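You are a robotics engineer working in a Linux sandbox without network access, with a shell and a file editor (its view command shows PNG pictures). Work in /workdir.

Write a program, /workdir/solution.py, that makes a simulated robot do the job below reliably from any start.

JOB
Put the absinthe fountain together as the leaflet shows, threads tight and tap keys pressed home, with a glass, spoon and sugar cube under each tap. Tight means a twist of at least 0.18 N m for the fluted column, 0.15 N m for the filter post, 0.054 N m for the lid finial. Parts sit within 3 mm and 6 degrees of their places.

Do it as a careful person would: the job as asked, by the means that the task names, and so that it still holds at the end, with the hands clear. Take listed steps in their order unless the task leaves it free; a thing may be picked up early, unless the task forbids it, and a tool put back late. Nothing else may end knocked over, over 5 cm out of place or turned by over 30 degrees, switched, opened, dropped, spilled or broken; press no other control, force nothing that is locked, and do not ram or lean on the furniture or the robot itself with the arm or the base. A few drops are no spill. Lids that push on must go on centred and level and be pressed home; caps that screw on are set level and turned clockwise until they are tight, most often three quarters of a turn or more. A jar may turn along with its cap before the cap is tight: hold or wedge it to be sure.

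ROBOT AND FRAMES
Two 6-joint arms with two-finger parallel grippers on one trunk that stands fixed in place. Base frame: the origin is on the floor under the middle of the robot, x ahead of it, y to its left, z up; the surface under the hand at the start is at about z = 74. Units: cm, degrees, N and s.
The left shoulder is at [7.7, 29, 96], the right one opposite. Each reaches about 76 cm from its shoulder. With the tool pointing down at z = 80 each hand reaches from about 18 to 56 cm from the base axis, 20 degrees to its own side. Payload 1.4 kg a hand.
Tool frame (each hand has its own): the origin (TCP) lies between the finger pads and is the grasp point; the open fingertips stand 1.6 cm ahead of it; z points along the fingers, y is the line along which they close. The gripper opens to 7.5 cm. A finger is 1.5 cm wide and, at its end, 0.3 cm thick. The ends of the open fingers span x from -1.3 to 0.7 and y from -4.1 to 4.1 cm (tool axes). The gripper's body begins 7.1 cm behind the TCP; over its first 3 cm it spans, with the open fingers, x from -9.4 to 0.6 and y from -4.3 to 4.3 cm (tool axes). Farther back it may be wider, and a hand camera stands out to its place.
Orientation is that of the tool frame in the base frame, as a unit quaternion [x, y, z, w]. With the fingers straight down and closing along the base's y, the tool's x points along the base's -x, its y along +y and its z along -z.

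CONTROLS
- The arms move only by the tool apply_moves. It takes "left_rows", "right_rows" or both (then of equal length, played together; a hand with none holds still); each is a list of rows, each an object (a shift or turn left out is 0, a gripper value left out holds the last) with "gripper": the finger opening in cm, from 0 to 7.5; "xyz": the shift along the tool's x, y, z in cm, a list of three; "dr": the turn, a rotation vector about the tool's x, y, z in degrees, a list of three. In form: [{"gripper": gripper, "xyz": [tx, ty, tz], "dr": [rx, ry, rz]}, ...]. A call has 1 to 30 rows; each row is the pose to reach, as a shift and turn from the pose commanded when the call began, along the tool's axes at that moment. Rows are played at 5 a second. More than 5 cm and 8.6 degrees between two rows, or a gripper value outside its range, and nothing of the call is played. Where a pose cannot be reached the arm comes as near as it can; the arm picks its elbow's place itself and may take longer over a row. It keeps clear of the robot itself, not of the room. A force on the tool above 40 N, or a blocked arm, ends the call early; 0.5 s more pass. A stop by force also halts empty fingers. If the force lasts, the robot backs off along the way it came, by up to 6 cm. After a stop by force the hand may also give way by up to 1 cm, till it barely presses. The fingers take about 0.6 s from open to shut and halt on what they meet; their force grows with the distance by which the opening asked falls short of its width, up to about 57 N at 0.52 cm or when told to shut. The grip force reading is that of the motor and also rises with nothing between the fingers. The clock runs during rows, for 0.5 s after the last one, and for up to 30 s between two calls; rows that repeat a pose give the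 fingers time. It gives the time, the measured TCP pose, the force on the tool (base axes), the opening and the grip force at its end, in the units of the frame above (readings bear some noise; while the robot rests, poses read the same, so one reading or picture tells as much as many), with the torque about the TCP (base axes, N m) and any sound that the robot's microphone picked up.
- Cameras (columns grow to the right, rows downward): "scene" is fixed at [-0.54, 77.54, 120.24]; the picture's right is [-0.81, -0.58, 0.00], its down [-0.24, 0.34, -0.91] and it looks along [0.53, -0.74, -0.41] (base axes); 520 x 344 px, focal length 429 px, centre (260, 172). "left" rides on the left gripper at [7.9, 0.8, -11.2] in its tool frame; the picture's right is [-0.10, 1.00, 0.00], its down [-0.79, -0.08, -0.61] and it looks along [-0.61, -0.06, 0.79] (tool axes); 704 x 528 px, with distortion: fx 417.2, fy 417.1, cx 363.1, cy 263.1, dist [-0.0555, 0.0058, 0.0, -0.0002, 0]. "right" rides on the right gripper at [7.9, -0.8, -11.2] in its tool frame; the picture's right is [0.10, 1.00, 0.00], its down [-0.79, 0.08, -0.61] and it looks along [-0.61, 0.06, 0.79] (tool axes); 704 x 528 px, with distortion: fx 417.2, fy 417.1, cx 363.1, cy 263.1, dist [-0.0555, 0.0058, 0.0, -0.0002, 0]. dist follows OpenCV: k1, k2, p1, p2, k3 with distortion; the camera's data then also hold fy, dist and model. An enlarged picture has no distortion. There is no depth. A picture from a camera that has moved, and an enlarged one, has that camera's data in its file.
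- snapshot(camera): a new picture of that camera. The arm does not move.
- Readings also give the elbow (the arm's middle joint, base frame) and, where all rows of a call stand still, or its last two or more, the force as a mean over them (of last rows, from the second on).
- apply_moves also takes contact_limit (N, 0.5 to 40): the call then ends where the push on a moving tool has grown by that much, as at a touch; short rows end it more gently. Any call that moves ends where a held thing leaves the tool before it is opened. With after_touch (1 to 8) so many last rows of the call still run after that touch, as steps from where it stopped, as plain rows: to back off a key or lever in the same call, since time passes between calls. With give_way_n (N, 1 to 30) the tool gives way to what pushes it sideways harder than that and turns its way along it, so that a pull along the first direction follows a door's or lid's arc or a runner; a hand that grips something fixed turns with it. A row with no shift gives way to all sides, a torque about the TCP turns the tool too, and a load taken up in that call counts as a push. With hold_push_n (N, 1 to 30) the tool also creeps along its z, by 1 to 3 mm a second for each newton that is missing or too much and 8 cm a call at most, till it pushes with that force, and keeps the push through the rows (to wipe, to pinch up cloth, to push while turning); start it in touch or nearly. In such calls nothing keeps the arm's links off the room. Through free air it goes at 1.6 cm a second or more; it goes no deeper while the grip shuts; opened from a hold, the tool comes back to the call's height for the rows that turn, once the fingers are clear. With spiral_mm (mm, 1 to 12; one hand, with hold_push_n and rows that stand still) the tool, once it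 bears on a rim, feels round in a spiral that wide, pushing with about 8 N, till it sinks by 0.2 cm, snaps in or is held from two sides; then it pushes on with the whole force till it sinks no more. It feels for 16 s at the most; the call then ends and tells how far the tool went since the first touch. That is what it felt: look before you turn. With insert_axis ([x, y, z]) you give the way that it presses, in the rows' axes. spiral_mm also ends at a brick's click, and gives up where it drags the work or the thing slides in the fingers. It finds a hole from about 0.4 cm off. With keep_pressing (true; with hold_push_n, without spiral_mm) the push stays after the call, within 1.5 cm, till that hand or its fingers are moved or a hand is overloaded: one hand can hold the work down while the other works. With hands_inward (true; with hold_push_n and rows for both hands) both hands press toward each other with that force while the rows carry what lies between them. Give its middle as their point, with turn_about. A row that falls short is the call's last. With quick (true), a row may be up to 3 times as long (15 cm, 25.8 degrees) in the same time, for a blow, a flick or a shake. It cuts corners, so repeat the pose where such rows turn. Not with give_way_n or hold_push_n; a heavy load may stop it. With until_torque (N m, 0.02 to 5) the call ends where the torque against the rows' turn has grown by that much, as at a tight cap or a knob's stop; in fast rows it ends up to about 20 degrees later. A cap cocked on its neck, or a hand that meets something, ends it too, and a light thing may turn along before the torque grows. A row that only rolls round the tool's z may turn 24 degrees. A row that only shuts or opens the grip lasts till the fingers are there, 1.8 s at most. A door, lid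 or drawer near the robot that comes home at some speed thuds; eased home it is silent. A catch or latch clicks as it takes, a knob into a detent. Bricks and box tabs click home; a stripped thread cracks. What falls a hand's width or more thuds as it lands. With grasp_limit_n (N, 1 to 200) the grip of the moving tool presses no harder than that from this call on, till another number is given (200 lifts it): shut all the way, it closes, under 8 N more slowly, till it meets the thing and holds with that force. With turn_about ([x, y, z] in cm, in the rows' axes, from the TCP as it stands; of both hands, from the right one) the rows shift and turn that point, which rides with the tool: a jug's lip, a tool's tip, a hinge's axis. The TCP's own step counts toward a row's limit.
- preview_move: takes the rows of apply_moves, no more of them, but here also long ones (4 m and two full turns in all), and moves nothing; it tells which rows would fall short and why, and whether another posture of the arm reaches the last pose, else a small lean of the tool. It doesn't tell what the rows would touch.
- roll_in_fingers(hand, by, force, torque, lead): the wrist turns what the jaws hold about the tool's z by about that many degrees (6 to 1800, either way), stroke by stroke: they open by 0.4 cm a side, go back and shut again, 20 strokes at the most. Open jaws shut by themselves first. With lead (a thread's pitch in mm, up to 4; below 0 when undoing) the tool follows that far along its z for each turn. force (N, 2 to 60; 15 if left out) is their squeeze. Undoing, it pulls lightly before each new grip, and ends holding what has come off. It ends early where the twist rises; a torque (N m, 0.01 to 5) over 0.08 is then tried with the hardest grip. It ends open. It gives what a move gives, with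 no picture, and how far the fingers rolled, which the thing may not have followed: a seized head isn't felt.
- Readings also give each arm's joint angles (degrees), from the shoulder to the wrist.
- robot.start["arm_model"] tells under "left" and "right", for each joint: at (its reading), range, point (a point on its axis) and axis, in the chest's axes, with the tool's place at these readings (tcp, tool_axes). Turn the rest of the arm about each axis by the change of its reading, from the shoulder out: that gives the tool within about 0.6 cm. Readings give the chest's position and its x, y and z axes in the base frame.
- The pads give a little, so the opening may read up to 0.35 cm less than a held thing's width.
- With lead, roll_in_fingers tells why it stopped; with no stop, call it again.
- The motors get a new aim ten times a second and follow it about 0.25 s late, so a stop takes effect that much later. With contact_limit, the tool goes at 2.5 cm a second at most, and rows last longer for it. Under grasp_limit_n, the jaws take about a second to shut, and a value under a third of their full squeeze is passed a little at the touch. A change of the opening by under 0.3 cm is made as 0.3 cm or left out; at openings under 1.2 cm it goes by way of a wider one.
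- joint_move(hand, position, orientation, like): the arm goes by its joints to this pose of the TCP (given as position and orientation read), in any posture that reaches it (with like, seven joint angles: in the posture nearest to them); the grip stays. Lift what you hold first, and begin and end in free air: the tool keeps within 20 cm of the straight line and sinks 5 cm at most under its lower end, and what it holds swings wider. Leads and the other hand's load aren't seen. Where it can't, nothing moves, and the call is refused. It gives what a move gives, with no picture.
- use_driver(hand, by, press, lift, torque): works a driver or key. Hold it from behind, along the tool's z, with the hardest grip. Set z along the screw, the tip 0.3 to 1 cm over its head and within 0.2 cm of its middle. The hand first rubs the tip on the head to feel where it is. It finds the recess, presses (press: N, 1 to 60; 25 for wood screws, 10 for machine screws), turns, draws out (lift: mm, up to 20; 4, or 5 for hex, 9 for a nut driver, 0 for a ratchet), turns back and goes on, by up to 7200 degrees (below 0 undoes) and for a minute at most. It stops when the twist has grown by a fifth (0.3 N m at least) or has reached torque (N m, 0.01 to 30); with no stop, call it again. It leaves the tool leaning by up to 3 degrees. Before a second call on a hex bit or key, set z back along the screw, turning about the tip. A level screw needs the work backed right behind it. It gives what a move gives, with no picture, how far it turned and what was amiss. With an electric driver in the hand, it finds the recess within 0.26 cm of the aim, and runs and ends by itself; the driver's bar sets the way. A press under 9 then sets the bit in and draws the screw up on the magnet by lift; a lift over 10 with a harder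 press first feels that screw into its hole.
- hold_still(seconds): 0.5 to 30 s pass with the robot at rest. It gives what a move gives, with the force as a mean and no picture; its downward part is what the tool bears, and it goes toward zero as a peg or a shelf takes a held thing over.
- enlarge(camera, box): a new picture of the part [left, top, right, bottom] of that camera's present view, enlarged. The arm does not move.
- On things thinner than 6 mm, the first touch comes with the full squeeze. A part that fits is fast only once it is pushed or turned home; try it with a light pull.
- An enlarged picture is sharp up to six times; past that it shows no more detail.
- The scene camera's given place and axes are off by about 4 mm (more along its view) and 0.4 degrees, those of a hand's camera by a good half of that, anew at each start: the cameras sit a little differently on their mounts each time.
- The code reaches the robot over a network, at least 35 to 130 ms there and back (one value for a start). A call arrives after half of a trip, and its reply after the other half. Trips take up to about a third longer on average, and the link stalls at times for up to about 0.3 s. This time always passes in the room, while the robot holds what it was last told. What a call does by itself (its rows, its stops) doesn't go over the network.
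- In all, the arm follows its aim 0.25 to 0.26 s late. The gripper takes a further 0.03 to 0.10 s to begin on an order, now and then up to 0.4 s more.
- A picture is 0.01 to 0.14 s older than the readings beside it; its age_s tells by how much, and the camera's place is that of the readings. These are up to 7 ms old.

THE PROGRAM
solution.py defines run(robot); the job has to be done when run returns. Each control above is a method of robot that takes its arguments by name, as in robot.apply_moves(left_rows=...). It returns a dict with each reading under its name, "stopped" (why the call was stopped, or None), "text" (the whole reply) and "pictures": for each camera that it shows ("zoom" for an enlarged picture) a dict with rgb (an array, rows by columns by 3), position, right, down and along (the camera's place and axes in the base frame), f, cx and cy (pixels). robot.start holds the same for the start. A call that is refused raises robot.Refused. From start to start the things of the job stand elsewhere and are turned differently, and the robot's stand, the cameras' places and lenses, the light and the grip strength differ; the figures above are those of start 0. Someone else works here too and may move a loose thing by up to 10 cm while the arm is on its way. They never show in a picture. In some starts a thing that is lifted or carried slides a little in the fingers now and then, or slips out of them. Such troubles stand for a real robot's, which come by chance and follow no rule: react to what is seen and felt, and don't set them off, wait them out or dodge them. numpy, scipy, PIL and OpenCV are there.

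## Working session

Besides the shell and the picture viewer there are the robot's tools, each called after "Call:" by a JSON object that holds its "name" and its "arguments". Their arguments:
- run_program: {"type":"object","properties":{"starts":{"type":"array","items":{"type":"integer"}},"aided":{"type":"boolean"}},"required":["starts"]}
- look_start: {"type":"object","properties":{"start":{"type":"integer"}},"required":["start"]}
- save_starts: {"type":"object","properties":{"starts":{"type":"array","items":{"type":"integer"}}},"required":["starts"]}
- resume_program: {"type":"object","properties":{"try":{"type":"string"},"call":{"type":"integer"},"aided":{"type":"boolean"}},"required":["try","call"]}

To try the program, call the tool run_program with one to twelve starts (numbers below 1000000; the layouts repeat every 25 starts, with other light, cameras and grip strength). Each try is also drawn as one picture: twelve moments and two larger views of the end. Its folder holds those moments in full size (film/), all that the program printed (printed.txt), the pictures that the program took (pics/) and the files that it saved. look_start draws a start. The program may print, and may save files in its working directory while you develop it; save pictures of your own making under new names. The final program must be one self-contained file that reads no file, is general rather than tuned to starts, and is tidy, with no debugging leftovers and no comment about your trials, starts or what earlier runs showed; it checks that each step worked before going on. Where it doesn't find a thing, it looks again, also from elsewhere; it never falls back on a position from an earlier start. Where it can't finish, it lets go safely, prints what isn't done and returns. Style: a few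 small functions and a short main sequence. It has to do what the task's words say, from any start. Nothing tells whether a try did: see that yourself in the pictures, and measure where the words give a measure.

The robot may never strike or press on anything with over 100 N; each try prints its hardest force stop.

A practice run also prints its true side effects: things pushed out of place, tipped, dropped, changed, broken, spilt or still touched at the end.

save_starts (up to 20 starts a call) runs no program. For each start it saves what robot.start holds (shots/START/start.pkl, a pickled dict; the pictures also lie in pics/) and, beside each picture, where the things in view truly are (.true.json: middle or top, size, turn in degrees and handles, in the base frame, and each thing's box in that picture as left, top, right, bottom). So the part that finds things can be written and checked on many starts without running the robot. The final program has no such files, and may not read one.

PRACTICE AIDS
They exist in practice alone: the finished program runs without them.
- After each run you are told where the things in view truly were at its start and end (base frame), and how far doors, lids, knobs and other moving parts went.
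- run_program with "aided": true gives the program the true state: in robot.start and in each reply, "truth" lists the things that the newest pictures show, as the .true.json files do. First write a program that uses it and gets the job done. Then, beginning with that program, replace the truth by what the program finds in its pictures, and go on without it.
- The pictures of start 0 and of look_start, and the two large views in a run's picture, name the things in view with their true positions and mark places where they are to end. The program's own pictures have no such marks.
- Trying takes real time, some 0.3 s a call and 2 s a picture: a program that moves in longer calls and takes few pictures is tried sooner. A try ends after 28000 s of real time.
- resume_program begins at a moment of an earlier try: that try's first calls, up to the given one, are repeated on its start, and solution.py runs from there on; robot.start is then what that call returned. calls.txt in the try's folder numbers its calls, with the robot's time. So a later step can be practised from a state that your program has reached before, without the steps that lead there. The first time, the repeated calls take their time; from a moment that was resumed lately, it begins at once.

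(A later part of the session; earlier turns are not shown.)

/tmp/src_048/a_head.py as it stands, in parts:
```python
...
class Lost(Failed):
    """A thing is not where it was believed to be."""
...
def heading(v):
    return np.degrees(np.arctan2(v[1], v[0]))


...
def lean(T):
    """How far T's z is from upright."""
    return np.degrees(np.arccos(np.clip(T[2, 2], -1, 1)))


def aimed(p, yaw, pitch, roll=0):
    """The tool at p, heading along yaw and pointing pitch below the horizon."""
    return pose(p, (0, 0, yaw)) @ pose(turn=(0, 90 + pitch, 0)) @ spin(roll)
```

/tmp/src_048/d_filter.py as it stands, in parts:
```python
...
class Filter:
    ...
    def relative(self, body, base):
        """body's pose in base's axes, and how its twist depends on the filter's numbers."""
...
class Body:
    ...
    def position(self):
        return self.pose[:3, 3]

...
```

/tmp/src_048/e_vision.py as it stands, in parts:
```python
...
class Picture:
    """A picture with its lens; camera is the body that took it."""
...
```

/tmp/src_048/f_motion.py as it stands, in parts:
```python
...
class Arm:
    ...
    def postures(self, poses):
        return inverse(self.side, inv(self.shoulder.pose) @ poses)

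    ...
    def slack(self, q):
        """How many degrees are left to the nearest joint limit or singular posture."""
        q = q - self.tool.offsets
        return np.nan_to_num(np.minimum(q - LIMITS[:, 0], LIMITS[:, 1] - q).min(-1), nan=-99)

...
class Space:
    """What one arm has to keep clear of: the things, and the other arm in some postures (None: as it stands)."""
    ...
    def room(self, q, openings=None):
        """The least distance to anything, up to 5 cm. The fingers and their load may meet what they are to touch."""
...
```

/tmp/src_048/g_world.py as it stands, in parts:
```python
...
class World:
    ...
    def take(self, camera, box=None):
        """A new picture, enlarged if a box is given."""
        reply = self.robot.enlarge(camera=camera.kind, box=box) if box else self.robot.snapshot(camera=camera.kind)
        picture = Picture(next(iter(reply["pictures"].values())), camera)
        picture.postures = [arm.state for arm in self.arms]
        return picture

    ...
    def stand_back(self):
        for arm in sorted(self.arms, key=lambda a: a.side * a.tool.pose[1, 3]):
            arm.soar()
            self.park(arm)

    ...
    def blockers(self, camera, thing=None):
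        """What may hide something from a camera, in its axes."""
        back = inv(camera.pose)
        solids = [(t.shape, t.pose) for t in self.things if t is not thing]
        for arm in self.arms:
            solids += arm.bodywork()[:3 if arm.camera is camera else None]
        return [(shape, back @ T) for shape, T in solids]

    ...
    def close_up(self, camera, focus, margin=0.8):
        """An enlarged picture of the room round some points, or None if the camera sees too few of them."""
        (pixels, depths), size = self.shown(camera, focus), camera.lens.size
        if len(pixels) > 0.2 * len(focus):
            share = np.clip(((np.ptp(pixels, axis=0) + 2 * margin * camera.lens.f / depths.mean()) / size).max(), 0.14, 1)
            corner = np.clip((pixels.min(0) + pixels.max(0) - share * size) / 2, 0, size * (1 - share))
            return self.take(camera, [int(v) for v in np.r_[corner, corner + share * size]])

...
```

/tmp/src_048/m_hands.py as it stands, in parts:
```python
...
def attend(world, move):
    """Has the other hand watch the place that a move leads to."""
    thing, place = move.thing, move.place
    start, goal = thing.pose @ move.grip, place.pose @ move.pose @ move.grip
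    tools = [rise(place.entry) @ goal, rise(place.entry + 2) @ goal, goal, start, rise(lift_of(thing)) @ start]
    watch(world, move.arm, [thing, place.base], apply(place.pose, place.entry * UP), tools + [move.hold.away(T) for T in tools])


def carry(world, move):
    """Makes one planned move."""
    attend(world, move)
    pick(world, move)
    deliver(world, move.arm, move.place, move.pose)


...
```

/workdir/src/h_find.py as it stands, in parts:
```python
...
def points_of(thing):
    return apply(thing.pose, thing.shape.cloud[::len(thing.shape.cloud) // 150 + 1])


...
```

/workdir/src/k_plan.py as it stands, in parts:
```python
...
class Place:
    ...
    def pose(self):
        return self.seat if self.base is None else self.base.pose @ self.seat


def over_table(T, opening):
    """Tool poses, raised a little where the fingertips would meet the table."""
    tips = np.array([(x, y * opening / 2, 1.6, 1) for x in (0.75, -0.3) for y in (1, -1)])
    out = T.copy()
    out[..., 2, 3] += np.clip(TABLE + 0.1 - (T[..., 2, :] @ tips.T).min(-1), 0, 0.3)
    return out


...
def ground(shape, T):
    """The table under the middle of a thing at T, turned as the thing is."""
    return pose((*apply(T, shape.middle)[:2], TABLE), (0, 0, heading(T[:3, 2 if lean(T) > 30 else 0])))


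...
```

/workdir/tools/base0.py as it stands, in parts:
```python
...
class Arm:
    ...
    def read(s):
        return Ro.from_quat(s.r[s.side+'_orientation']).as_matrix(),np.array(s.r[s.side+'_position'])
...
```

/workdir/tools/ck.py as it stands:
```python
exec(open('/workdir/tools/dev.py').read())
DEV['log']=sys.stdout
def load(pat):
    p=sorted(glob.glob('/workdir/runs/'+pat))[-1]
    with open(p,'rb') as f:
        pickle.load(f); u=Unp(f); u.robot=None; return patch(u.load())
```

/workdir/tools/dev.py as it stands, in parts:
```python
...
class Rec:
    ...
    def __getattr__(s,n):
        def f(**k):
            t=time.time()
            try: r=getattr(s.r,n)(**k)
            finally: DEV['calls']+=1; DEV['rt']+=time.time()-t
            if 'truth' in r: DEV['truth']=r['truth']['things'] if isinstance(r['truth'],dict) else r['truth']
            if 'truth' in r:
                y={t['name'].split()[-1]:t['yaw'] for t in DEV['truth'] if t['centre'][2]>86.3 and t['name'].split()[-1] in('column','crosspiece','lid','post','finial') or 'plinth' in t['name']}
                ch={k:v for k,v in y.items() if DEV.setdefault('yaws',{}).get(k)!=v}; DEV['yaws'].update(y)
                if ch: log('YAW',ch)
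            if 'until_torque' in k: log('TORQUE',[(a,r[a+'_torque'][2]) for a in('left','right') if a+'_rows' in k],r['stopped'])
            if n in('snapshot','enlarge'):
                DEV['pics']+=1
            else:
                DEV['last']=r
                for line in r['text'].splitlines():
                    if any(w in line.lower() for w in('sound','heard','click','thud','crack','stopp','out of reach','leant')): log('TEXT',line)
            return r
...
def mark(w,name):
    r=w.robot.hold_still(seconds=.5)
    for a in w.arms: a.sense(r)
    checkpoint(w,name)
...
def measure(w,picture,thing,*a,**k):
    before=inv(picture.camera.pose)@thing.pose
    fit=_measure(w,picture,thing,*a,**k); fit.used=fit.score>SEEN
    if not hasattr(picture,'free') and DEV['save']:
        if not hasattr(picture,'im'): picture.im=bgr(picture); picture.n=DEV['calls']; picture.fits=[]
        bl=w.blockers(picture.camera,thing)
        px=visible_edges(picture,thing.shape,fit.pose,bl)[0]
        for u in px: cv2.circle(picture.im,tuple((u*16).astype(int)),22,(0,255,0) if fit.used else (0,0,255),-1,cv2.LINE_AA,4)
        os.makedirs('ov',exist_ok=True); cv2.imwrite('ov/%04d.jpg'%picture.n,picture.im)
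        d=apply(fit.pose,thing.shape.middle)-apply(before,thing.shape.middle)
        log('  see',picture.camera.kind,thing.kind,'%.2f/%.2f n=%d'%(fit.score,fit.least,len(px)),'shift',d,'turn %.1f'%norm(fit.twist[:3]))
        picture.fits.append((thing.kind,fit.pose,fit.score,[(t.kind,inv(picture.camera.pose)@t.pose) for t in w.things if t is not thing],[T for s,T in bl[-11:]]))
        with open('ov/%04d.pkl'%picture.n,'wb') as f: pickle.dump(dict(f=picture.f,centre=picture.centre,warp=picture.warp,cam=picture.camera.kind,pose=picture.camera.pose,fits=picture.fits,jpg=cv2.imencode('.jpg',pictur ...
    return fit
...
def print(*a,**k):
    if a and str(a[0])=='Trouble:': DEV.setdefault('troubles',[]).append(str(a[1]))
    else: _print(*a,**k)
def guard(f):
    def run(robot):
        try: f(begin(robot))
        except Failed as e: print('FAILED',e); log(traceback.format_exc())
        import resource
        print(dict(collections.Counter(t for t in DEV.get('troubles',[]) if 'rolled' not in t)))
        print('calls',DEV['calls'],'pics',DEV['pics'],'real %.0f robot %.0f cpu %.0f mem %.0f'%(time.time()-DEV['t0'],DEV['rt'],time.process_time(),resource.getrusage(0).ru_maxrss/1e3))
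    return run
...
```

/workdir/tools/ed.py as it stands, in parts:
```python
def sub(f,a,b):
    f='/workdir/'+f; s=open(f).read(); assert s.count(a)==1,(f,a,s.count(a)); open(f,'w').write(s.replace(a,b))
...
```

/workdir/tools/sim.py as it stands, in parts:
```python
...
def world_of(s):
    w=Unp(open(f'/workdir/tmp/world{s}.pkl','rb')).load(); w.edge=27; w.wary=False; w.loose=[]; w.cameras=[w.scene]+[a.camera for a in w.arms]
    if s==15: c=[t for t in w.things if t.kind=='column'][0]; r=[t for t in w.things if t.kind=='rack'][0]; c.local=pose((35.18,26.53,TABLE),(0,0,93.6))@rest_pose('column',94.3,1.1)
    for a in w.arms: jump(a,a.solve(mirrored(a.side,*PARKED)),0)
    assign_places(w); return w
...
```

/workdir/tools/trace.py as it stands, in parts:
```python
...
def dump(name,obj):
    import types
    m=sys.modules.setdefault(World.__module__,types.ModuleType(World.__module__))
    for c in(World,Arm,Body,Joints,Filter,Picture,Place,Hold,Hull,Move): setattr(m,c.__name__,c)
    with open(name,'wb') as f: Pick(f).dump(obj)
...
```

```bash
cd /workdir; cat > solution.py <<'EOF'
exec(open('/workdir/tools/dev.py').read())
def test(w):
    w.stand_back()
    shots=[]
    for t in w.things:
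        if t.kind in ('glass','bowl','column','crosspiece','lid','foot','saucer'):
            p=w.close_up(w.scene,points_of(t))
            if p is None: print(t.kind,'unseen'); continue
            shots.append((w.things.index(t),p.rgb,p.f,p.centre))
            T,H=w.belief.relative(t,p.camera)
            f=Fit(p,t.shape,T,H@w.belief.cov@H.T,w.blockers(p.camera,t))
            keep=t.local; out=[]
            for d in ((4,0,0),(0,4,0),(-8,0,0),(0,-8,0)):
                t.local=pose(d)@keep
                p=w.close_up(w.scene,points_of(t)) if t.kind=='glass' and d[0] else None
                if p:
                    T,H=w.belief.relative(t,p.camera)
                    g=Fit(p,t.shape,T,H@w.belief.cov@H.T,w.blockers(p.camera,t)); out.append('%.2f'%g.score)
            t.local=keep
            if t.kind in('glass','bowl','column'): print(t.kind,np.round(t.position[:2]),'%.2f/%.2f n=%d'%(f.score,f.least,f.count),out)
    p=w.take(w.scene); shots.append((-1,p.rgb,p.f,p.centre))
    pickle.dump(shots,open('shots.pkl','wb'))
    mark(w,'back')
run=guard(test)
EOF
```

```text
(no output)
```

Call:
{"name": "run_program", "arguments": {"starts": [20,23,12,16]}}

```text
start 20: the program ran to its end; ended at 185 s after 93 calls; force stops 0; side effects: none; picture: runs/052_start20/film.png
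truly, at the start (base frame, cm): marble plinth middle [52.4, -7.0, 76.5], turned -92.0 degrees; bell foot middle [44.9, 13.3, 75.1], turned 9.0 degrees; green knop middle [42.4, 5.6, 74.8], turned 91.0 degrees; tap crosspiece middle [33.8, -10.4, 75.5], turned -97.0 degrees; rubber gasket middle [42.1, -14.4, 75.6], turned -78.0 degrees; fountain bowl middle [63.7, 16.1, 78.5], turned 106.0 degrees; domed lid middle [50.4, 24.2, 76.2], turned 176.0 degrees; pewter saucer middle [49.5, -31.5, 74.7], turned -98.0 degrees; absinthe glass middle [61.6, -32.6, 79.2], turned -166.0 degrees; slotted spoon middle [35.8, -40.0, 75.6], turned -99.0 degrees; sugar cube middle [37.4, -24.0, 74.7], turned 168.0 degrees; pewter saucer middle [64.7, -19.6, 74.7], turned -69.0 degrees; absinthe glass middle [50.2, -43.1, 79.2], turned -41.0 degrees; slotted spoon middle [41.2, -40.8, 75.6], turned -99.0 degrees; sugar cube middle [64.9, -39.8, 74.7], turned -139.0 degrees; fluted column middle [35.6, 28.4, 84.6], turned -87.0 degrees
truly, at the end (base frame, cm): marble plinth middle [52.4, -7.0, 76.5], turned -92.0 degrees; bell foot middle [44.9, 13.3, 75.1], turned 9.0 degrees; green knop middle [42.4, 5.6, 74.8], turned 91.0 degrees; tap crosspiece middle [33.8, -10.4, 75.5], turned -97.0 degrees; rubber gasket middle [42.1, -14.4, 75.6], turned -78.0 degrees; fountain bowl middle [63.7, 16.1, 78.5], turned 106.0 degrees; domed lid middle [50.4, 24.2, 76.2], turned 176.0 degrees; pewter saucer middle [49.5, -31.5, 74.7], turned -98.0 degrees; absinthe glass middle [61.6, -32.6, 79.2], turned -166.0 degrees; slotted spoon middle [35.8, -40.0, 75.6], turned -99.0 degrees; sugar cube middle [37.4, -24.0, 74.7], turned 168.0 degrees; pewter saucer middle [64.7, -19.6, 74.7],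 turned -69.0 degrees; absinthe glass middle [50.2, -43.1, 79.2], turned -41.0 degrees; slotted spoon middle [41.2, -40.8, 75.6], turned -99.0 degrees; sugar cube middle [64.9, -39.8, 74.7], turned -139.0 degrees; fluted column middle [35.6, 28.4, 84.6], turned -87.0 degrees
bowl [64. 17.] 0.56/0.49 n=42 []
glass [ 51. -43.] 0.58/0.54 n=282 ['0.12', '0.09']
glass [ 62. -32.] 0.56/0.51 n=248 ['0.09', '0.10']
column [36. 29.] 0.60/0.59 n=250 []
{}
calls 93 pics 44 real 152 robot 120 cpu 32 mem 322

start 23: the program ran to its end; ended at 190 s after 89 calls; force stops 0; side effects: none; picture: runs/052_start23/film.png
truly, at the start (base frame, cm): marble plinth middle [57.4, 6.4, 76.5], turned 91.0 degrees; bell foot middle [45.8, 23.1, 75.1], turned -52.0 degrees; green knop middle [45.1, -6.1, 74.8], turned -112.0 degrees; tap crosspiece middle [29.3, -5.5, 75.5], turned -82.0 degrees; rubber gasket middle [37.7, 3.2, 75.6], turned -91.0 degrees; fountain bowl middle [70.5, 29.9, 78.5], turned -3.0 degrees; domed lid middle [52.1, 35.2, 76.2], turned -81.0 degrees; pewter saucer middle [44.3, -22.2, 74.7], turned -98.0 degrees; absinthe glass middle [56.7, -17.2, 79.2], turned -64.0 degrees; slotted spoon middle [30.6, -26.4, 75.6], turned -99.0 degrees; sugar cube middle [47.3, 5.3, 74.7], turned -145.0 degrees; pewter saucer middle [43.9, -32.3, 74.7], turned -96.0 degrees; absinthe glass middle [59.5, -28.5, 79.2], turned -27.0 degrees; slotted spoon middle [35.9, -27.3, 75.6], turned -99.0 degrees; sugar cube middle [49.6, -12.8, 74.7], turned 153.0 degrees; fluted column middle [32.0, 35.1, 84.6], turned -84.0 degrees
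truly, at the end (base frame, cm): marble plinth middle [57.4, 6.4, 76.5], turned 91.0 degrees; bell foot middle [45.8, 23.1, 75.1], turned -52.0 degrees; green knop middle [45.1, -6.1, 74.8], turned -112.0 degrees; tap crosspiece middle [29.3, -5.5, 75.5], turned -82.0 degrees; rubber gasket middle [37.7, 3.2, 75.6], turned -91.0 degrees; fountain bowl middle [70.5, 29.9, 78.5], turned -3.0 degrees; domed lid middle [52.1, 35.2, 76.2], turned -81.0 degrees; pewter saucer middle [44.3, -22.2, 74.7], turned -98.0 degrees; absinthe glass middle [56.7, -17.2, 79.2], turned -64.0 degrees; slotted spoon middle [30.6, -26.4, 75.6], turned -99.0 degrees; sugar cube middle [47.3, 5.3, 74.7], turned -145.0 degrees; pewter saucer middle [43.9, -32.3, 74.7], turned -96.0 degrees; absinthe glass middle [59.5, -28.5, 79.2], turned -27.0 degrees; slotted spoon middle [35.9, -27.3, 75.6], turned -99.0 degrees; sugar cube middle [49.6, -12.8, 74.7], turned 153.0 degrees; fluted column middle [32.0, 35.1, 84.6], turned -84.0 degrees
bowl [70. 30.] 0.79/0.75 n=241 []
glass [ 57. -17.] 0.60/0.55 n=281 ['0.05', '0.11']
glass [ 59. -29.] 0.58/0.55 n=285 ['0.10', '0.04']
lid unseen
column unseen
{}
calls 89 pics 42 real 244 robot 120 cpu 32 mem 326

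start 12: the program ran to its end; ended at 202 s after 95 calls; force stops 0; side effects: none; picture: runs/052_start12/film.png
truly, at the start (base frame, cm): marble plinth middle [49.0, 7.0, 76.5], turned -90.0 degrees; bell foot middle [40.9, 27.9, 75.1], turned -168.0 degrees; green knop middle [54.9, 31.8, 74.8], turned -100.0 degrees; tap crosspiece middle [27.9, 11.2, 75.5], turned 105.0 degrees; rubber gasket middle [37.0, 3.1, 75.6], turned -92.0 degrees; fountain bowl middle [70.2, 21.6, 78.5], turned -151.0 degrees; domed lid middle [53.3, 42.1, 76.2], turned 1.0 degrees; pewter saucer middle [47.8, -13.1, 74.7], turned -102.0 degrees; absinthe glass middle [60.2, -15.4, 79.2], turned -14.0 degrees; slotted spoon middle [30.6, -19.8, 75.6], turned -73.0 degrees; sugar cube middle [67.3, -1.5, 74.7], turned -16.0 degrees; pewter saucer middle [38.6, -4.8, 74.7], turned -16.0 degrees; absinthe glass middle [63.6, -24.6, 79.2], turned 172.0 degrees; slotted spoon middle [35.8, -18.2, 75.6], turned -73.0 degrees; sugar cube middle [36.6, 12.0, 74.7], turned 141.0 degrees; fluted column middle [30.3, 42.0, 84.6], turned -92.0 degrees
truly, at the end (base frame, cm): marble plinth middle [49.0, 7.0, 76.5], turned -90.0 degrees; bell foot middle [40.9, 27.9, 75.1], turned -168.0 degrees; green knop middle [54.9, 31.8, 74.8], turned -100.0 degrees; tap crosspiece middle [27.9, 11.2, 75.5], turned 105.0 degrees; rubber gasket middle [37.0, 3.1, 75.6], turned -92.0 degrees; fountain bowl middle [70.2, 21.6, 78.5], turned -151.0 degrees; domed lid middle [53.3, 42.1, 76.2], turned 1.0 degrees; pewter saucer middle [47.8, -13.1, 74.7], turned -102.0 degrees; absinthe glass middle [60.2, -15.4, 79.2], turned -14.0 degrees; slotted spoon middle [30.6, -19.8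, 75.6], turned -73.0 degrees; sugar cube middle [67.3, -1.5, 74.7], turned -16.0 degrees; pewter saucer middle [38.6, -4.8, 74.7], turned -16.0 degrees; absinthe glass middle [63.6, -24.6, 79.2], turned 172.0 degrees; slotted spoon middle [35.8, -18.2, 75.6], turned -73.0 degrees; sugar cube middle [36.6, 12.0, 74.7], turned 141.0 degrees; fluted column middle [30.3, 42.0, 84.6], turned -92.0 degrees
bowl [70. 21.] 0.62/0.55 n=241 []
glass [ 60. -16.] 0.52/0.45 n=270 ['0.10', '0.13']
glass [ 63. -25.] 0.51/0.41 n=174 ['0.16', '0.07']
column [30. 42.] 0.64/0.64 n=266 []
{}
calls 95 pics 44 real 192 robot 129 cpu 32 mem 321

start 16: the program ran to its end; ended at 175 s after 90 calls; force stops 0; side effects: none; picture: runs/052_start16/film.png
truly, at the start (base frame, cm): marble plinth middle [44.8, 4.6, 76.5], turned -90.0 degrees; bell foot middle [56.1, 4.7, 75.1], turned 101.0 degrees; green knop middle [21.1, 18.7, 74.8], turned 34.0 degrees; tap crosspiece middle [20.7, 3.6, 75.5], turned 88.0 degrees; rubber gasket middle [27.2, -2.5, 75.6], turned -63.0 degrees; fountain bowl middle [66.0, 20.5, 78.5], turned 13.0 degrees; domed lid middle [38.4, 27.7, 76.2], turned 34.0 degrees; pewter saucer middle [57.8, -10.3, 74.7], turned -7.0 degrees; absinthe glass middle [57.8, -22.4, 79.2], turned 87.0 degrees; slotted spoon middle [26.7, -30.9, 75.6], turned -88.0 degrees; sugar cube middle [33.5, -17.6, 74.7], turned -9.0 degrees; pewter saucer middle [40.6, -17.8, 74.7], turned -53.0 degrees; absinthe glass middle [52.0, -31.6, 79.2], turned -133.0 degrees; slotted spoon middle [32.1, -30.7, 75.6], turned -88.0 degrees; sugar cube middle [57.0, -2.3, 74.7], turned -117.0 degrees; fluted column middle [27.5, 35.8, 84.6], turned -90.0 degrees
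truly, at the end (base frame, cm): marble plinth middle [44.8, 4.6, 76.5], turned -90.0 degrees; bell foot middle [56.1, 4.7, 75.1], turned 101.0 degrees; green knop middle [21.1, 18.7, 74.8], turned 34.0 degrees; tap crosspiece middle [20.7, 3.6, 75.5], turned 88.0 degrees; rubber gasket middle [27.2, -2.5, 75.6], turned -63.0 degrees; fountain bowl middle [66.0, 20.5, 78.5], turned 13.0 degrees; domed lid middle [38.4, 27.7, 76.2], turned 34.0 degrees; pewter saucer middle [57.8, -10.3, 74.7], turned -7.0 degrees; absinthe glass middle [57.8, -22.4, 79.2], turned 87.0 degrees; slotted spoon middle [26.7, -30.9, 75.6], turned -88.0 degrees; sugar cube middle [33.5, -17.6, 74.7], turned -9.0 degrees; pewter saucer middle [40.6, -17.8, 74.7], turned -53.0 degrees; absinthe glass middle [52.0, -31.6, 79.2], turned -133.0 degrees; slotted spoon middle [32.1, -30.7, 75.6], turned -88.0 degrees; sugar cube middle [57.0, -2.3, 74.7], turned -117.0 degrees; fluted column middle [27.5, 35.8, 84.6], turned -90.0 degrees
bowl [65. 20.] 0.65/0.59 n=243 []
glass [ 50. -32.] 0.60/0.55 n=271 ['0.05', '0.13']
glass [ 56. -23.] 0.53/0.51 n=162 ['0.14', '0.05']
column [26. 36.] 0.67/0.65 n=248 []
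{}
calls 90 pics 44 real 209 robot 116 cpu 32 mem 327
```

```bash
cd /workdir; cat tools/ck.py; cat > tmp/t9.py <<'EOF'
exec(open('/workdir/tools/ck.py').read())
for s in (20,23,12,16):
    w=load('052_start%d/ck_back*'%s)
    sh=pickle.load(open('runs/052_start%d/shots.pkl'%s,'rb'))[-1]
    p=Picture(dict(rgb=sh[1],f=sh[2],cx=sh[3][0]+.5,cy=sh[3][1]+.5),w.scene)
    for t in w.things:
        if t.kind in('glass','bowl','column','saucer','crosspiece','lid','foot'):
            keep=t.local; out=[]
            for d in ((0,0,0),(3,0,0),(0,4,0),(-8,0,0),(0,-8,0),(5,5,0),(-3,-3,0)):
                t.local=pose(d)@keep
                T,H=w.belief.relative(t,p.camera)
                g=Fit(p,t.shape,T,H@w.belief.cov@H.T,w.blockers(p.camera,t)); out.append('%.2f'%g.score+('(%d)'%g.count if not any(d) else ''))
            t.local=keep
            print(s,t.kind,*out)
EOF
export OMP_NUM_THREADS=1 OPENBLAS_NUM_THREADS=1; python3 tmp/t9.py
```

```text
exec(open('/workdir/tools/dev.py').read())
DEV['log']=sys.stdout
def load(pat):
    p=sorted(glob.glob('/workdir/runs/'+pat))[-1]
    with open(p,'rb') as f:
        pickle.load(f); u=Unp(f); u.robot=None; return patch(u.load())
20 crosspiece 0.52(414) 0.06 0.16 0.17 0.14 0.09 0.13
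20 bowl 0.54(44) 0.25 0.32 0.02 0.07 0.03 0.24
20 saucer 0.74(179) 0.06 0.12 0.06 0.02 0.12 0.12
20 saucer 0.72(177) 0.19 0.11 0.09 0.17 0.12 0.13
20 glass 0.41(283) 0.15 0.09 0.10 0.08 0.17 0.10
20 glass 0.33(246) 0.19 0.20 0.22 0.15 0.18 0.11
20 foot 0.61(212) 0.21 0.29 0.40 0.14 0.18 0.26
20 lid 0.55(244) 0.26 0.13 0.10 0.15 0.12 0.18
20 column 0.59(256) 0.26 0.23 0.00 0.14 0.20 0.16
23 crosspiece 0.52(316) 0.08 0.30 0.16 0.16 0.07 0.05
23 bowl 0.53(241) 0.17 0.13 0.18 0.12 0.16 0.07
23 saucer 0.67(184) 0.02 0.09 0.06 0.08 0.05 0.05
23 saucer 0.71(180) 0.02 0.07 0.24 0.19 0.04 0.10
23 glass 0.39(280) 0.10 0.09 0.15 0.07 0.12 0.12
23 glass 0.41(285) 0.15 0.04 0.02 0.07 0.21 0.10
23 foot 0.53(81) 0.12 0.00 0.00 0.08 0.47 0.23
23 lid 0.00(0) 0.43 0.00 0.00 0.05 0.56 0.00
23 column 0.00(0) 0.00 0.00 0.00 0.00 0.00 0.00
12 crosspiece 0.49(396) 0.04 0.22 0.11 0.18 0.10 0.15
12 bowl 0.41(241) 0.19 0.12 0.13 0.12 0.13 0.12
12 saucer 0.64(145) 0.13 0.35 0.04 0.06 0.20 0.07
12 saucer 0.59(132) 0.09 0.30 0.22 0.23 0.09 0.18
12 glass 0.18(269) 0.09 0.08 0.16 0.15 0.16 0.06
12 glass 0.28(177) 0.21 0.18 0.10 0.22 0.17 0.16
12 foot 0.57(208) 0.13 0.12 0.12 0.09 0.02 0.05
12 lid 0.50(225) 0.05 0.20 0.02 0.14 0.03 0.05
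12 column 0.56(266) 0.17 0.26 0.28 0.19 0.12 0.09
16 crosspiece 0.43(173) 0.05 0.16 0.00 0.32 0.06 0.00
16 bowl 0.49(243) 0.22 0.23 0.13 0.16 0.09 0.16
16 saucer 0.69(175) 0.16 0.21 0.05 0.06 0.15 0.08
16 saucer 0.69(176) 0.11 0.25 0.12 0.05 0.03 0.07
16 glass 0.33(271) 0.09 0.08 0.26 0.21 0.09 0.17
16 glass 0.35(162) 0.11 0.09 0.08 0.10 0.22 0.09
16 foot 0.46(212) 0.14 0.11 0.31 0.15 0.03 0.08
16 lid 0.56(217) 0.06 0.06 0.10 0.11 0.02 0.17
16 column 0.56(248) 0.17 0.17 0.08 0.06 0.07 0.06
```

```bash
cd /workdir; python3 - <<'EOF'
exec(open('tools/ed.py').read())
sub('src/m_hands.py','''def carry(world, move):
    """Makes one planned move."""
    attend(world, move)
''','''def keep_track(world):
    """Makes sure that no tall part has left its spot on the table, for a hand might run into it elsewhere."""
    for thing in world.parts:
        tall = thing.parent is None and points_of(thing)[:, 2].max() > TABLE + 6
        picture = tall and world.close_up(world.scene, points_of(thing))
        fit = picture and world.measure(picture, thing, least=1)
        if fit and fit.count > 100:
            was_seen, thing.doubtful = not thing.doubtful, fit.score < 0.22
            if was_seen and thing.doubtful:
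                raise Lost(thing, f"the {thing.kind} has been moved")


def carry(world, move):
    """Makes one planned move."""
    attend(world, move)
    keep_track(world)
''')
EOF
grep -n "doubtful" src/*.py; cat tools/sim.py; cat src/c_arm.py
```

```text
src/h_find.py:313:            thing.doubtful = fit < 0.36
src/h_find.py:351:        thing.kind, thing.shape, thing.doubtful = kind, SHAPES[kind], fit < 0.36
src/m_hands.py:221:            was_seen, thing.doubtful = not thing.doubtful, fit.score < 0.22
src/m_hands.py:222:            if was_seen and thing.doubtful:
src/r_job.py:25:            if thing.kind in HOLDS and thing.doubtful and not is_there(world, thing):
# offline whole job with ideal arms and eyes: sim.py LAYOUT..
exec(open('/workdir/tools/lib.py').read())
import traceback
OUT=[]; V=os.environ.get('V')
def say(*a):
    OUT.append(' '.join(map(str,a)))
    if V: print(*a,flush=True)
class Unp(pickle.Unpickler):
    def persistent_load(s,k): return None if k=='robot' else SHAPES.get(k)
    def find_class(s,m,n): return globals()[n] if n in ('World','Arm','Body','Joints','Filter','Picture','Place','Hold','Hull','Move') else super().find_class(m,n)
def jump(arm,q,opening=None):
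    for _ in range(2): arm.tool.sense(arm.tool.reading_for(q))
    if opening is not None: arm.opening=arm.hold.width if opening==0 and arm.hold else opening
    A,B=(np.concatenate([apply(T,s.cloud) for s,T in a.bodywork()]) for a in arm.world.arms); d=cKDTree(A).query(B,distance_upper_bound=3)[0].min()
    if d<1.5 and hasattr(arm.world,'tag'): say('ARMS %.1f'%d,arm.name,arm.world.tag,'/'.join(f.name for f in traceback.extract_stack()[-7:-2]),';')
    arm.state=(arm.tool.read,arm.opening); return {'text':'snap'}
Arm.follow=lambda arm,path,push=0,opening=None,*a,**k:jump(arm,path[-1],opening)
Arm.grip=lambda arm,opening,*a,**k:jump(arm,arm.tool.angles,opening)
Arm.trim=lambda *a:None
def look(w,cameras,things,focus):
    ok=any(len(w.shown(c,focus)[0])>.2*len(focus) for c in cameras)
    return dict.fromkeys(things,1.*ok)
World.look=look
has_stayed=lambda w,t:True
def stroke(arm,thing,arc,*a):
    arc_path(arm,thing,arc); thing.local=thing.place.seat.copy(); return True
def find_again(w,thing):
    with w.aloft(): n=len(list(w.circle_round([thing],ground(thing.shape,thing.pose)[:3,3],5)))
    if n<5: say('views',n)
    if thing.parent is None: G=ground(thing.shape,thing.pose); thing.local=G@pose((*RNG.normal(0,.6,2),0),(0,0,RNG.normal(0,float(os.environ.get('YAW',20)))))@inv(G)@thing.local
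_carry=carry
def carry(w,p):
    tag='%s:%s%s'%(p.thing.kind[:4],p.arm.name[0],'G' if p.hold.use=='grab' else '%.0f'%np.degrees(np.arcsin(-p.hold.pose[2,2])))+('/%.0f'%p.merit)+('' if p.place is p.thing.place else '>')
    if V or p.merit<-2.5 or p.place is not p.thing.place: say(tag)
    w.tag=tag; _carry(w,p)
_recover=recover
def recover(w,m):
    if 'rolled' not in str(m): say('!!',getattr(w,'tag',''),m,'/'.join(f.name for f in traceback.extract_tb(m.__traceback__)[2:] if f.name!='carry'),';')
    _recover(w,m)
_square_up=square_up
def square_up(w,c):
    if os.environ.get('SKEW') and not getattr(w,'skewed',0): w.skewed=1; c.local=c.local@spin(4); w.tag='square'
    return _square_up(w,c)
_print=print
def print(*a,**k):
    if str(a[0])!='Trouble:': _print(*a,**k)
def world_of(s):
    w=Unp(open(f'/workdir/tmp/world{s}.pkl','rb')).load(); w.edge=27; w.wary=False; w.loose=[]; w.cameras=[w.scene]+[a.camera for a in w.arms]
    if s==15: c=[t for t in w.things if t.kind=='column'][0]; r=[t for t in w.things if t.kind=='rack'][0]; c.local=pose((35.18,26.53,TABLE),(0,0,93.6))@rest_pose('column',94.3,1.1)
    for a in w.arms: jump(a,a.solve(mirrored(a.side,*PARKED)),0)
    assign_places(w); return w
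def go(s):
    global RNG; RNG=np.random.default_rng(int(os.environ.get('SEED',0))); OUT.clear(); t=time.time(); w=world_of(s)
    try: assemble(w); [w.park(a) for a in w.arms]; res='OK'
    except Failed as e: res='FAILED %s'%e; pickle.dump([(t.kind,t.pose) for t in w.things],open(f'/workdir/tmp/fail{s}.pkl','wb'))
    o=[k+('x%d'%n if n>1 else '') for k,n in((k,len(list(g))) for k,g in itertools.groupby(OUT))]
    print(s,res,'%.0fs'%(time.time()-t),' '.join(o)[:900],flush=True); return w
if __name__=='__main__':
    for s in map(int,sys.argv[1:]): go(s)


# ---------------------------------------------------------------- the arms' geometry
# side is 1 for the left arm and -1 for the right; poses here are relative to the shoulder.

LIMITS = np.array([[-85, 85], [-86, 116], [30, 173], [-86, 86], [18, 162], [-116, 116]], float)
HOME_ANGLES = np.array([0, 0, 90, 90, 90, 0], float)
JOINT_POINTS = np.array([[0, 0, 0], [2, 0, 0], [2, 0, 26.4], [26.5, 0, 32.4], [26.5, 0, 25], [26.5, 0, 20]])
HOME_TOOL = pose((22.1, 0, 8.37), (0, 180, 0))
LINK_WEIGHTS = [(1, (2, 0, 13), 12), (2, (14, 0, 31), 10), (3, (27, 0, 27), 4.5), (4, (26.5, 0, 22), 4), (5, (26, 0, 16), 7)]


def joint_axes(side):
    return np.array([[0, 0, -side], [0, 1, 0], [0, 1, 0], [0, 1, 0], [side, 0, 0], [0, 0, side]], float)


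def links(side, q):
    """How each link lies, as a motion from the home posture."""
    T, out = np.eye(4), []
    for point, axis, angle in zip(JOINT_POINTS, joint_axes(side), q - HOME_ANGLES):
        step = pose(turn=axis * angle)
        step[:3, 3] = point - step[:3, :3] @ point
        T = T @ step
        out.append(T)
    return np.array(out)


def forward(side, q):
    return links(side, q)[-1] @ HOME_TOOL


def joint_lines(side, frames):
    """A point on each joint's axis, and that axis."""
    return (np.einsum("nij,nj->ni", frames[:, :3, :3], JOINT_POINTS) + frames[:, :3, 3],
            np.einsum("nij,nj->ni", frames[:, :3, :3], joint_axes(side)))


def levers(side, q, point=(0, 0, 0)):
    """How a point in tool axes moves per radian of each joint; also each joint's torque per force there."""
    frames = links(side, q)
    points, axes = joint_lines(side, frames)
    return np.cross(axes, apply(frames[-1] @ HOME_TOOL, point) - points)


def gravity_torques(side, q):
    frames, torques = links(side, q), np.zeros(6)
    points, axes = joint_lines(side, frames)
    for link, centre, weight in LINK_WEIGHTS:
        torques[:link + 1] -= weight * np.cross(axes, apply(frames[link], centre) - points)[:link + 1, 2] / 100
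    return torques


def inverse(side, T):
    """The joint angles for tool poses; not numbers beyond the arm's length."""
    x, y, z, p = np.moveaxis(T[..., :3, :], (-1, -2), (0, 1))
    wrist = p - 4.4 * x - 16.63 * z
    h = np.arctan2(wrist[1], wrist[0])
    c, s = np.cos(h), np.sin(h)
    dip = (np.arctan2(c * z[0] + s * z[1], z[2]) + 1) % (2 * np.pi) - 1
    u, v = np.hypot(*wrist[:2]) - 2 - 7.4 * np.sin(dip), wrist[2] - 7.4 * np.cos(dip)
    upper, fore = 26.4, np.hypot(24.5, 6)
    bend = (u * u + v * v - upper ** 2 - fore ** 2) / (2 * upper * fore)
    bend = np.arccos(np.where(abs(bend) < 1, bend, np.nan))
    q2 = np.arctan2(u, v) - np.arctan2(fore * np.sin(bend), upper + fore * np.cos(bend))
    q3 = bend + np.arctan2(6, 24.5)
    x0 = np.array([c * np.cos(dip), s * np.cos(dip), -np.sin(dip)])
    q5 = np.pi / 2 + side * np.arcsin(np.clip(c * z[1] - s * z[0], -1, 1))
    return np.degrees(np.stack([-side * h, q2, q3, dip - q2 - q3, q5, side * np.arctan2((y * x0).sum(0), (x * x0).sum(0))], -1))


def finger_hulls(sign):
    """One finger in tool axes, with its pad at y = 0."""
    tip = [(0.75, 0, 1.6), (0.75, 0.15, 1.6), (-0.3, 0, 1.6), (-0.3, 0.15, 1.6)]
    waist = [(0.75, 0, -1.3), (0.75, 0.62, -1.3), (-2.9, 0, -1.3), (-2.7, 0.5, -1.3)]
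    knee = [(0.75, 0.05, -3.5), (0.75, 1.6, -3.5), (-4.9, 0.05, -3.5), (-4.7, 1.3, -3.5)]
    root = [(0.8, 0.2, -7), (0.8, 2.35, -7), (0.8, 2.35, -5.3), (-9.3, 0.2, -5.4), (-9.3, 2.35, -5.6), (-9.3, 2.35, -7),
            (-9.3, 0.2, -7)]
    return [Hull(np.array(a + b) * (1, sign, 1), 2) for a, b in ((tip, waist), (waist, knee), (knee, root))]


def rod(a, b, r):
    """A six-sided bar from a to b."""
    a, b = np.array(a, float), np.array(b, float)
    u = unit(np.cross(b - a, (0.1, 1, 0.2)))
    ring = circle(r * 1.08, n=6)[:-1, :2] @ [u, unit(np.cross(b - a, u))]
    return Hull(np.r_[a + ring, b + ring], 5)


def balls(hull, step, radius):
    """Points over a hull's surface, each with the room that it needs."""
    points = thinned(hull.surface(step / 2), step)
    return np.c_[np.r_[points, hull.hull.points], np.full(len(points) + len(hull.hull.points), radius)]


FINGERS = {s: Shape(bulk=finger_hulls(s), step=2) for s in (1, -1)}
PALM = Shape(bulk=[box((-9.4, 1), (-4.3, 4.3), (-10.5, -6.2), 5), rod((-4.4, 0, -10), (-4.4, 0, -20), 2.9)], step=2)
STALK = Shape(bulk=[rod((-1.5, 0, -12), (8, 0, -12), 0.7),
                    Hull([(8.7 + x, y, -11.9 + z) for x, z in ((1.7, 0), (0, 1.7), (-1.7, 0), (0, -1.7)) for y in (-2, 2)], 5)],
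              step=2)
LINKS = {1: Shape(bulk=[rod((2, 0, -8), (2, 0, 28), 4.5)], step=4), 2: Shape(bulk=[rod((0, 0, 29), (28, 0, 32.4), 4)], step=4),
         3: Shape(bulk=[rod((26.5, 0, 34), (26.5, 0, 25), 3.6), rod((29, 0, 25), (36.3, 0, 25), 3.2)], step=3)}
FINGER_BALLS = np.concatenate([balls(h, *x) for h, x in zip(FINGERS[1].solids, ((0.45, 0), (0.7, 0.1), (1.4, 0.4)))])
PALM_BALLS = np.concatenate([balls(h, 1.6, 0.5) for h in PALM.solids + STALK.solids])
LINK_BALLS = {k: np.concatenate([balls(h, 2.2, 0.8) for h in LINKS[k].solids]) for k in (2, 3)}
```

```bash
cd /workdir; sed -i 's/^has_stayed=lambda w,t:True/has_stayed=lambda w,t:True\nkeep_track=lambda w:None/' tools/sim.py; cat > tmp/t8.py <<'EOF'
import sys; sys.argv=['x']
__name__='x'
exec(open('/workdir/tools/sim.py').read())
w=world_of(8)
for t in w.things: print(t.kind,np.round(t.position,1),round(lean(t.pose)),round(heading(t.pose[:3,0])),round(heading(t.pose[:3,2])))
key=max((t for t in w.things if t.kind=='key'),key=lambda t:t.position[0])
arm=w.arms[0]; print(arm.shoulder.pose[:3,3],key.centre)
sp=Space(arm,touching=[key],postures=(),ignoring=[t for t in w.loose if t is not key])
G=ground(key.shape,key.pose)
for roll in (0,30,60,90,120,150,180):
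  for pitch in (15,20,25,30,33,36,40,45,50):
    best=[]
    for yaw in range(-60,61,10):
        T=aimed(G[:3,3]+1.05*UP,yaw,pitch,roll)@pose((0,0,.5-1.6))
        T=over_table(T,3.5)
        q=arm.postures(T); s=arm.slack(q)
        if s>-5: best.append((yaw,round(float(s),1),round(sp.room(q,[3.5]),1)))
    if best: print(roll,pitch,best)
EOF
export OMP_NUM_THREADS=1 OPENBLAS_NUM_THREADS=1; python3 tmp/t8.py; ls shots | head -30; cat shots/8/pics/*scene*.true.json | head -c 3000
```

```text
plinth [66.1  0.5 74. ] 0 113 0
leaflet [ 81.5 -13.6  74.2] 1 0 65
rack [40.4 25.6 74. ] 0 -79 -128
spoon [ 40.5 -26.7  75.5] 0 -90 150
spoon [ 45.9 -26.7  75.5] 1 -90 168
rest [ 43.4 -26.4  74. ] 0 -90 -42
gasket [50.9 -4.2 75.4] 0 0 16
stand [51.  -4.1 73.9] 0 0 170
knop [ 36.5 -14.6  74. ] 0 0 179
crosspiece [38.1  0.5 74. ] 0 90 26
post [56.3 16.3 75.2] 89 158 68
bowl [70.4 26.5 74. ] 0 0 -133
saucer [ 47.4 -13.1  74. ] 0 0 162
saucer [ 58.4 -32.3  73.9] 1 0 173
sugar [ 35.6 -36.5  74. ] 0 78 150
sugar [46.6  3.2 74. ] 1 22 155
glass [ 67.7 -20.5  73.9] 0 0 173
glass [ 68.3 -33.2  73.9] 0 0 168
finial [ 53.3 -26.7  75.3] 103 177 87
key [50.7  8.8 75.2] 112 -148 122
key [76.7 37.2 75.1] 109 31 -61
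foot [52.  24.2 74. ] 0 0 -135
lid [55.9 35.4 74. ] 0 0 153
column [39.  32.7 75.9] 0 -78 43
[ 5.46 30.04 96.84] [77.4  35.98 74.61]
0 15 [(-20, 10.8, np.float64(-6.1)), (-10, 20.2, np.float64(-6.1)), (0, 24.1, np.float64(-6.1)), (10, 24.0, np.float64(-6.1)), (20, 19.8, np.float64(-6.1)), (30, 10.0, np.float64(-6.1))]
0 20 [(-20, 5.0, np.float64(-4.8)), (-10, 15.9, np.float64(-4.8)), (0, 20.2, np.float64(-4.8)), (10, 20.0, np.float64(-4.8)), (20, 15.5, np.float64(-4.8)), (30, 4.1, np.float64(-4.8))]
0 25 [(-10, 8.3, np.float64(-3.4)), (0, 13.5, np.float64(-3.4)), (10, 13.3, np.float64(-3.4)), (20, 7.8, np.float64(-3.4))]
0 30 [(0, 1.6, np.float64(-2.0)), (10, 1.4, np.float64(-2.0))]
30 15 [(-30, 9.1, np.float64(-5.5)), (-20, 20.1, np.float64(-5.5)), (-10, 25.1, np.float64(-5.5)), (0, 25.8, np.float64(-5.5)), (10, 22.7, np.float64(-5.5)), (20, 14.7, np.float64(-5.5)), (30, -4.7, np.float64(-5.5))]
30 20 [(-30, 3.8, np.float64(-4.1)), (-20, 16.5, np.float64(-4.1)), (-10, 21.7, np.float64(-4.1)), (0, 22.5, np.float64(-4.1)), (10, 19.0, np.float64(-4.1)), (20, 10.1, np.float64(-4.1))]
30 25 [(-20, 10.0, np.float64(-2.7)), (-10, 16.0, np.float64(-2.7)), (0, 16.7, np.float64(-2.7)), (10, 12.6, np.float64(-2.7)), (20, 1.0, np.float64(-2.7))]
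30 30 [(-20, -2.8, np.float64(-1.3)), (-10, 6.3, np.float64(-1.3)), (0, 7.1, np.float64(-1.3)), (10, 1.0, np.float64(-1.3))]
30 33 [(-10, -4.4, np.float64(-1.0)), (0, -3.2, np.float64(-1.0))]
60 15 [(-40, 0.4, np.float64(-3.7)), (-30, 17.6, np.float64(-3.7)), (-20, 25.0, np.float64(-3.7)), (-10, 27.7, np.float64(-3.7)), (0, 26.4, np.float64(-3.7)), (10, 20.9, np.float64(-3.7)), (20, 9.3, np.float64(-3.7))]
60 20 [(-30, 15.3, np.float64(-3.3)), (-20, 23.1, np.float64(-3.3)), (-10, 25.8, np.float64(-3.3)), (0, 24.4, np.float64(-3.3)), (10, 18.7, np.float64(-3.3)), (20, 5.9, np.float64(-3.3))]
60 25 [(-30, 10.5, np.float64(-3.2)), (-20, 19.2, np.float64(-3.2)), (-10, 22.1, np.float64(-3.2)), (0, 20.5, np.float64(-3.2)), (10, 13.9, np.float64(-3.2)), (20, -2.3, np.float64(-3.2))]
60 30 [(-30, 1.4, np.float64(-2.9)), (-20, 12.7, np.float64(-2.9)), (-10, 15.9, np.float64(-2.9)), (0, 13.8, np.float64(-2.9)), (10, 5.5, np.float64(-2.9))]
60 33 [(-20, 6.8, np.float64(-2.8)), (-10, 10.4, np.float64(-2.8)), (0, 7.8, np.float64(-2.8)), (10, -3.9, np.float64(-2.8))]
60 36 [(-20, -2.7, np.float64(-2.6)), (-10, 2.5, np.float64(-2.6)), (0, -1.7, np.float64(-2.6))]
90 15 [(-40, 3.8, np.float64(-4.5)), (-30, 13.3, np.float64(-4.5)), (-20, 18.2, np.float64(-4.5)), (-10, 22.2, np.float64(-4.5)), (0, 25.8, np.float64(-4.5)), (10, 19.7, np.float64(-4.5)), (20, 6.0, np.float64(-4.5))]
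90 20 [(-40, 1.4, np.float64(-2.7)), (-30, 9.6, np.float64(-2.7)), (-20, 15.9, np.float64(-2.7)), (-10, 21.0, np.float64(-2.7)), (0, 25.6, np.float64(-2.7)), (10, 19.5, np.float64(-2.7)), (20, 5.5, np.float64(-2.7))]
90 25 [(-40, -3.5, np.float64(-2.6)), (-30, 6.3, np.float64(-2.6)), (-20, 13.7, np.float64(-2.6)), (-10, 19.9, np.float64(-2.6)), (0, 24.0, np.float64(-2.6)), (10, 17.1, np.float64(-2.6)), (20, 1.3, np.float64(-2.6))]
90 30 [(-30, 3.4, np.float64(-2.4)), (-20, 11.7, np.float64(-2.4)), (-10, 18.9, np.float64(-2.4)), (0, 20.0, np.float64(-2.4)), (10, 12.1, np.float64(-2.4))]
90 33 [(-30, 1.9, np.float64(-2.3)), (-20, 10.6, np.float64(-2.3)), (-10, 18.3, np.float64(-2.3)), (0, 16.3, np.float64(-2.3)), (10, 7.4, np.float64(-2.3))]
90 36 [(-30, 0.5, np.float64(-2.1)), (-20, 9.7, np.float64(-2.1)), (-10, 14.6, np.float64(-2.1)), (0, 11.4, np.float64(-2.1)), (10, 0.1, np.float64(-2.1))]
90 40 [(-20, 2.8, np.float64(-1.8)), (-10, 6.1, np.float64(-1.8)), (0, 1.3, np.float64(-1.8))]
120 15 [(0, -4.4, np.float64(-23.9)), (10, -0.9, np.float64(-23.9)), (20, 2.7, np.float64(-23.9))]
120 20 [(0, -4.6, np.float64(-20.0)), (10, -0.0, np.float64(-20.0)), (20, 4.7, np.float64(-20.0))]
120 25 [(0, -4.8, np.float64(-16.0)), (10, 0.8, np.float64(-16.0)), (20, 6.6, np.float64(-16.0))]
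120 30 [(0, -4.9, np.float64(-11.7)), (10, 1.6, np.float64(-11.7)), (20, 4.7, np.float64(-11.7))]
120 33 [(10, 2.0, np.float64(-9.1)), (20, 0.3, np.float64(-9.1))]
120 36 [(10, 2.4, np.float64(-6.4))]
120 40 [(10, 2.9, np.float64(-2.8))]
0
1
10
11
12
13
14
15
16
17
18
19
2
20
21
22
23
24
3
4
5
6
7
8
9
{"time_s": 0.0, "things": [{"name": "marble plinth", "centre": [65.3, 0.4, 76.5], "size": [30.0, 11.0, 5.0], "yaw": 113.0, "tilt": 0, "foot_top_z": [74.0, 79.0], "box": [191, 152, 255, 197]}, {"name": "bell foot", "centre": [51.1, 23.9, 75.1], "size": [5.8, 5.8, 2.2], "yaw": -93.0, "tilt": 0, "foot_top_z": [74.0, 76.2], "box": [168, 243, 187, 264]}, {"name": "green knop", "centre": [36.0, -14.8, 74.8], "size": [3.2, 3.2, 1.6], "yaw": -70.0, "tilt": 0, "foot_top_z": [74.0, 75.6], "box": [345, 193, 359, 203]}, {"name": "tap crosspiece", "centre": [37.5, 0.2, 75.5], "size": [21.7, 3.4, 3.0], "yaw": -89.0, "tilt": 0, "foot_top_z": [74.0, 77.0], "box": [278, 194, 339, 249]}, {"name": "rubber gasket", "centre": [50.2, -4.3, 75.6], "size": [3.6, 3.6, 0.5], "yaw": -87.0, "tilt": 0, "foot_top_z": [75.4, 75.9], "box": [268, 188, 284, 197]}, {"name": "fountain bowl", "centre": [69.3, 26.3, 78.5], "size": [9.9, 9.7, 9.0], "yaw": 178.0, "tilt": 0, "foot_top_z": [74.0, 83.0], "box": [87, 180, 117, 221]}, {"name": "domed lid", "centre": [54.9, 35.1, 76.2], "size": [9.3, 9.3, 4.4], "yaw": 177.0, "tilt": 0, "foot_top_z": [74.0, 78.4], "box": [95, 259, 148, 291]}, {"name": "pewter saucer", "centre": [46.8, -13.2, 74.7], "size": [5.8, 5.8, 1.4], "yaw": 19.0, "tilt": 0, "foot_top_z": [74.0, 75.4], "box": [298, 178, 322, 194]}, {"name": "absinthe glass", "centre": [67.0, -20.5, 79.2], "size": [6.2, 6.0, 10.5], "yaw": -90.0, "tilt": 0, "foot_top_z": [74.0, 84.5], "box": [253, 116, 276, 159]}, {"name":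 "slotted spoon", "centre": [40.0, -29.5, 75.6], "size": [14.8, 3.3, 0.2], "yaw": -90.0, "tilt": 0, "foot_top_z": [75.5, 75.7], "box": [352, 161, 373, 178]}, {"name": "sugar cube", "centre": [45.8, 3.0, 74.7], "size": [1.6, 1.6, 1.5], "yaw": -157.0, "tilt": 0, "foot_top_z": [74.0, 75.5], "box": [267, 210, 276, 221]}, {"name": "pewter saucer", "centre": [57.9, -32.2, 74.7], "size": [5.8, 5.8, 1.4], "yaw": -96.0, "tilt": 0, "foot_top_z": [74.0, 75.4], "box": [304, 142, 325, 155]}, {"name": "absinthe glass", "centre": [67.6, -33.1, 79.2], "size": [6.2, 6.0, 10.5], "yaw": -108.0, "tilt": 0, "foot_top_z": [74.0, 84.5], "box": [279, 104, 301, 144]}, {"name": "slotted spoon", "centre": [45.4, -29.5, 75.6], "size": [14.8, 3.3, 0.2], "yaw": -90.0, "tilt": 0, "foot_top_z": [75.5, 75.7], "box": [333, 152, 364, 172]}, {"name": "sugar cube", "centre": [35.2, -36.5, 74.7], "size": [1.6, 1.6, 1.5], "yaw": 170.0, "tilt": 0, "foot_top_z": [74.0, 75.5]}, {"name": "fluted column", "centre": [38.1, 32.3, 84.6], "size": [2.8, 2.8, 17.6], "yaw": -79.0, "tilt": 0, "foot_top_z": [75.8, 93.4], "box": [186, 260, 206, 308]}]}
```

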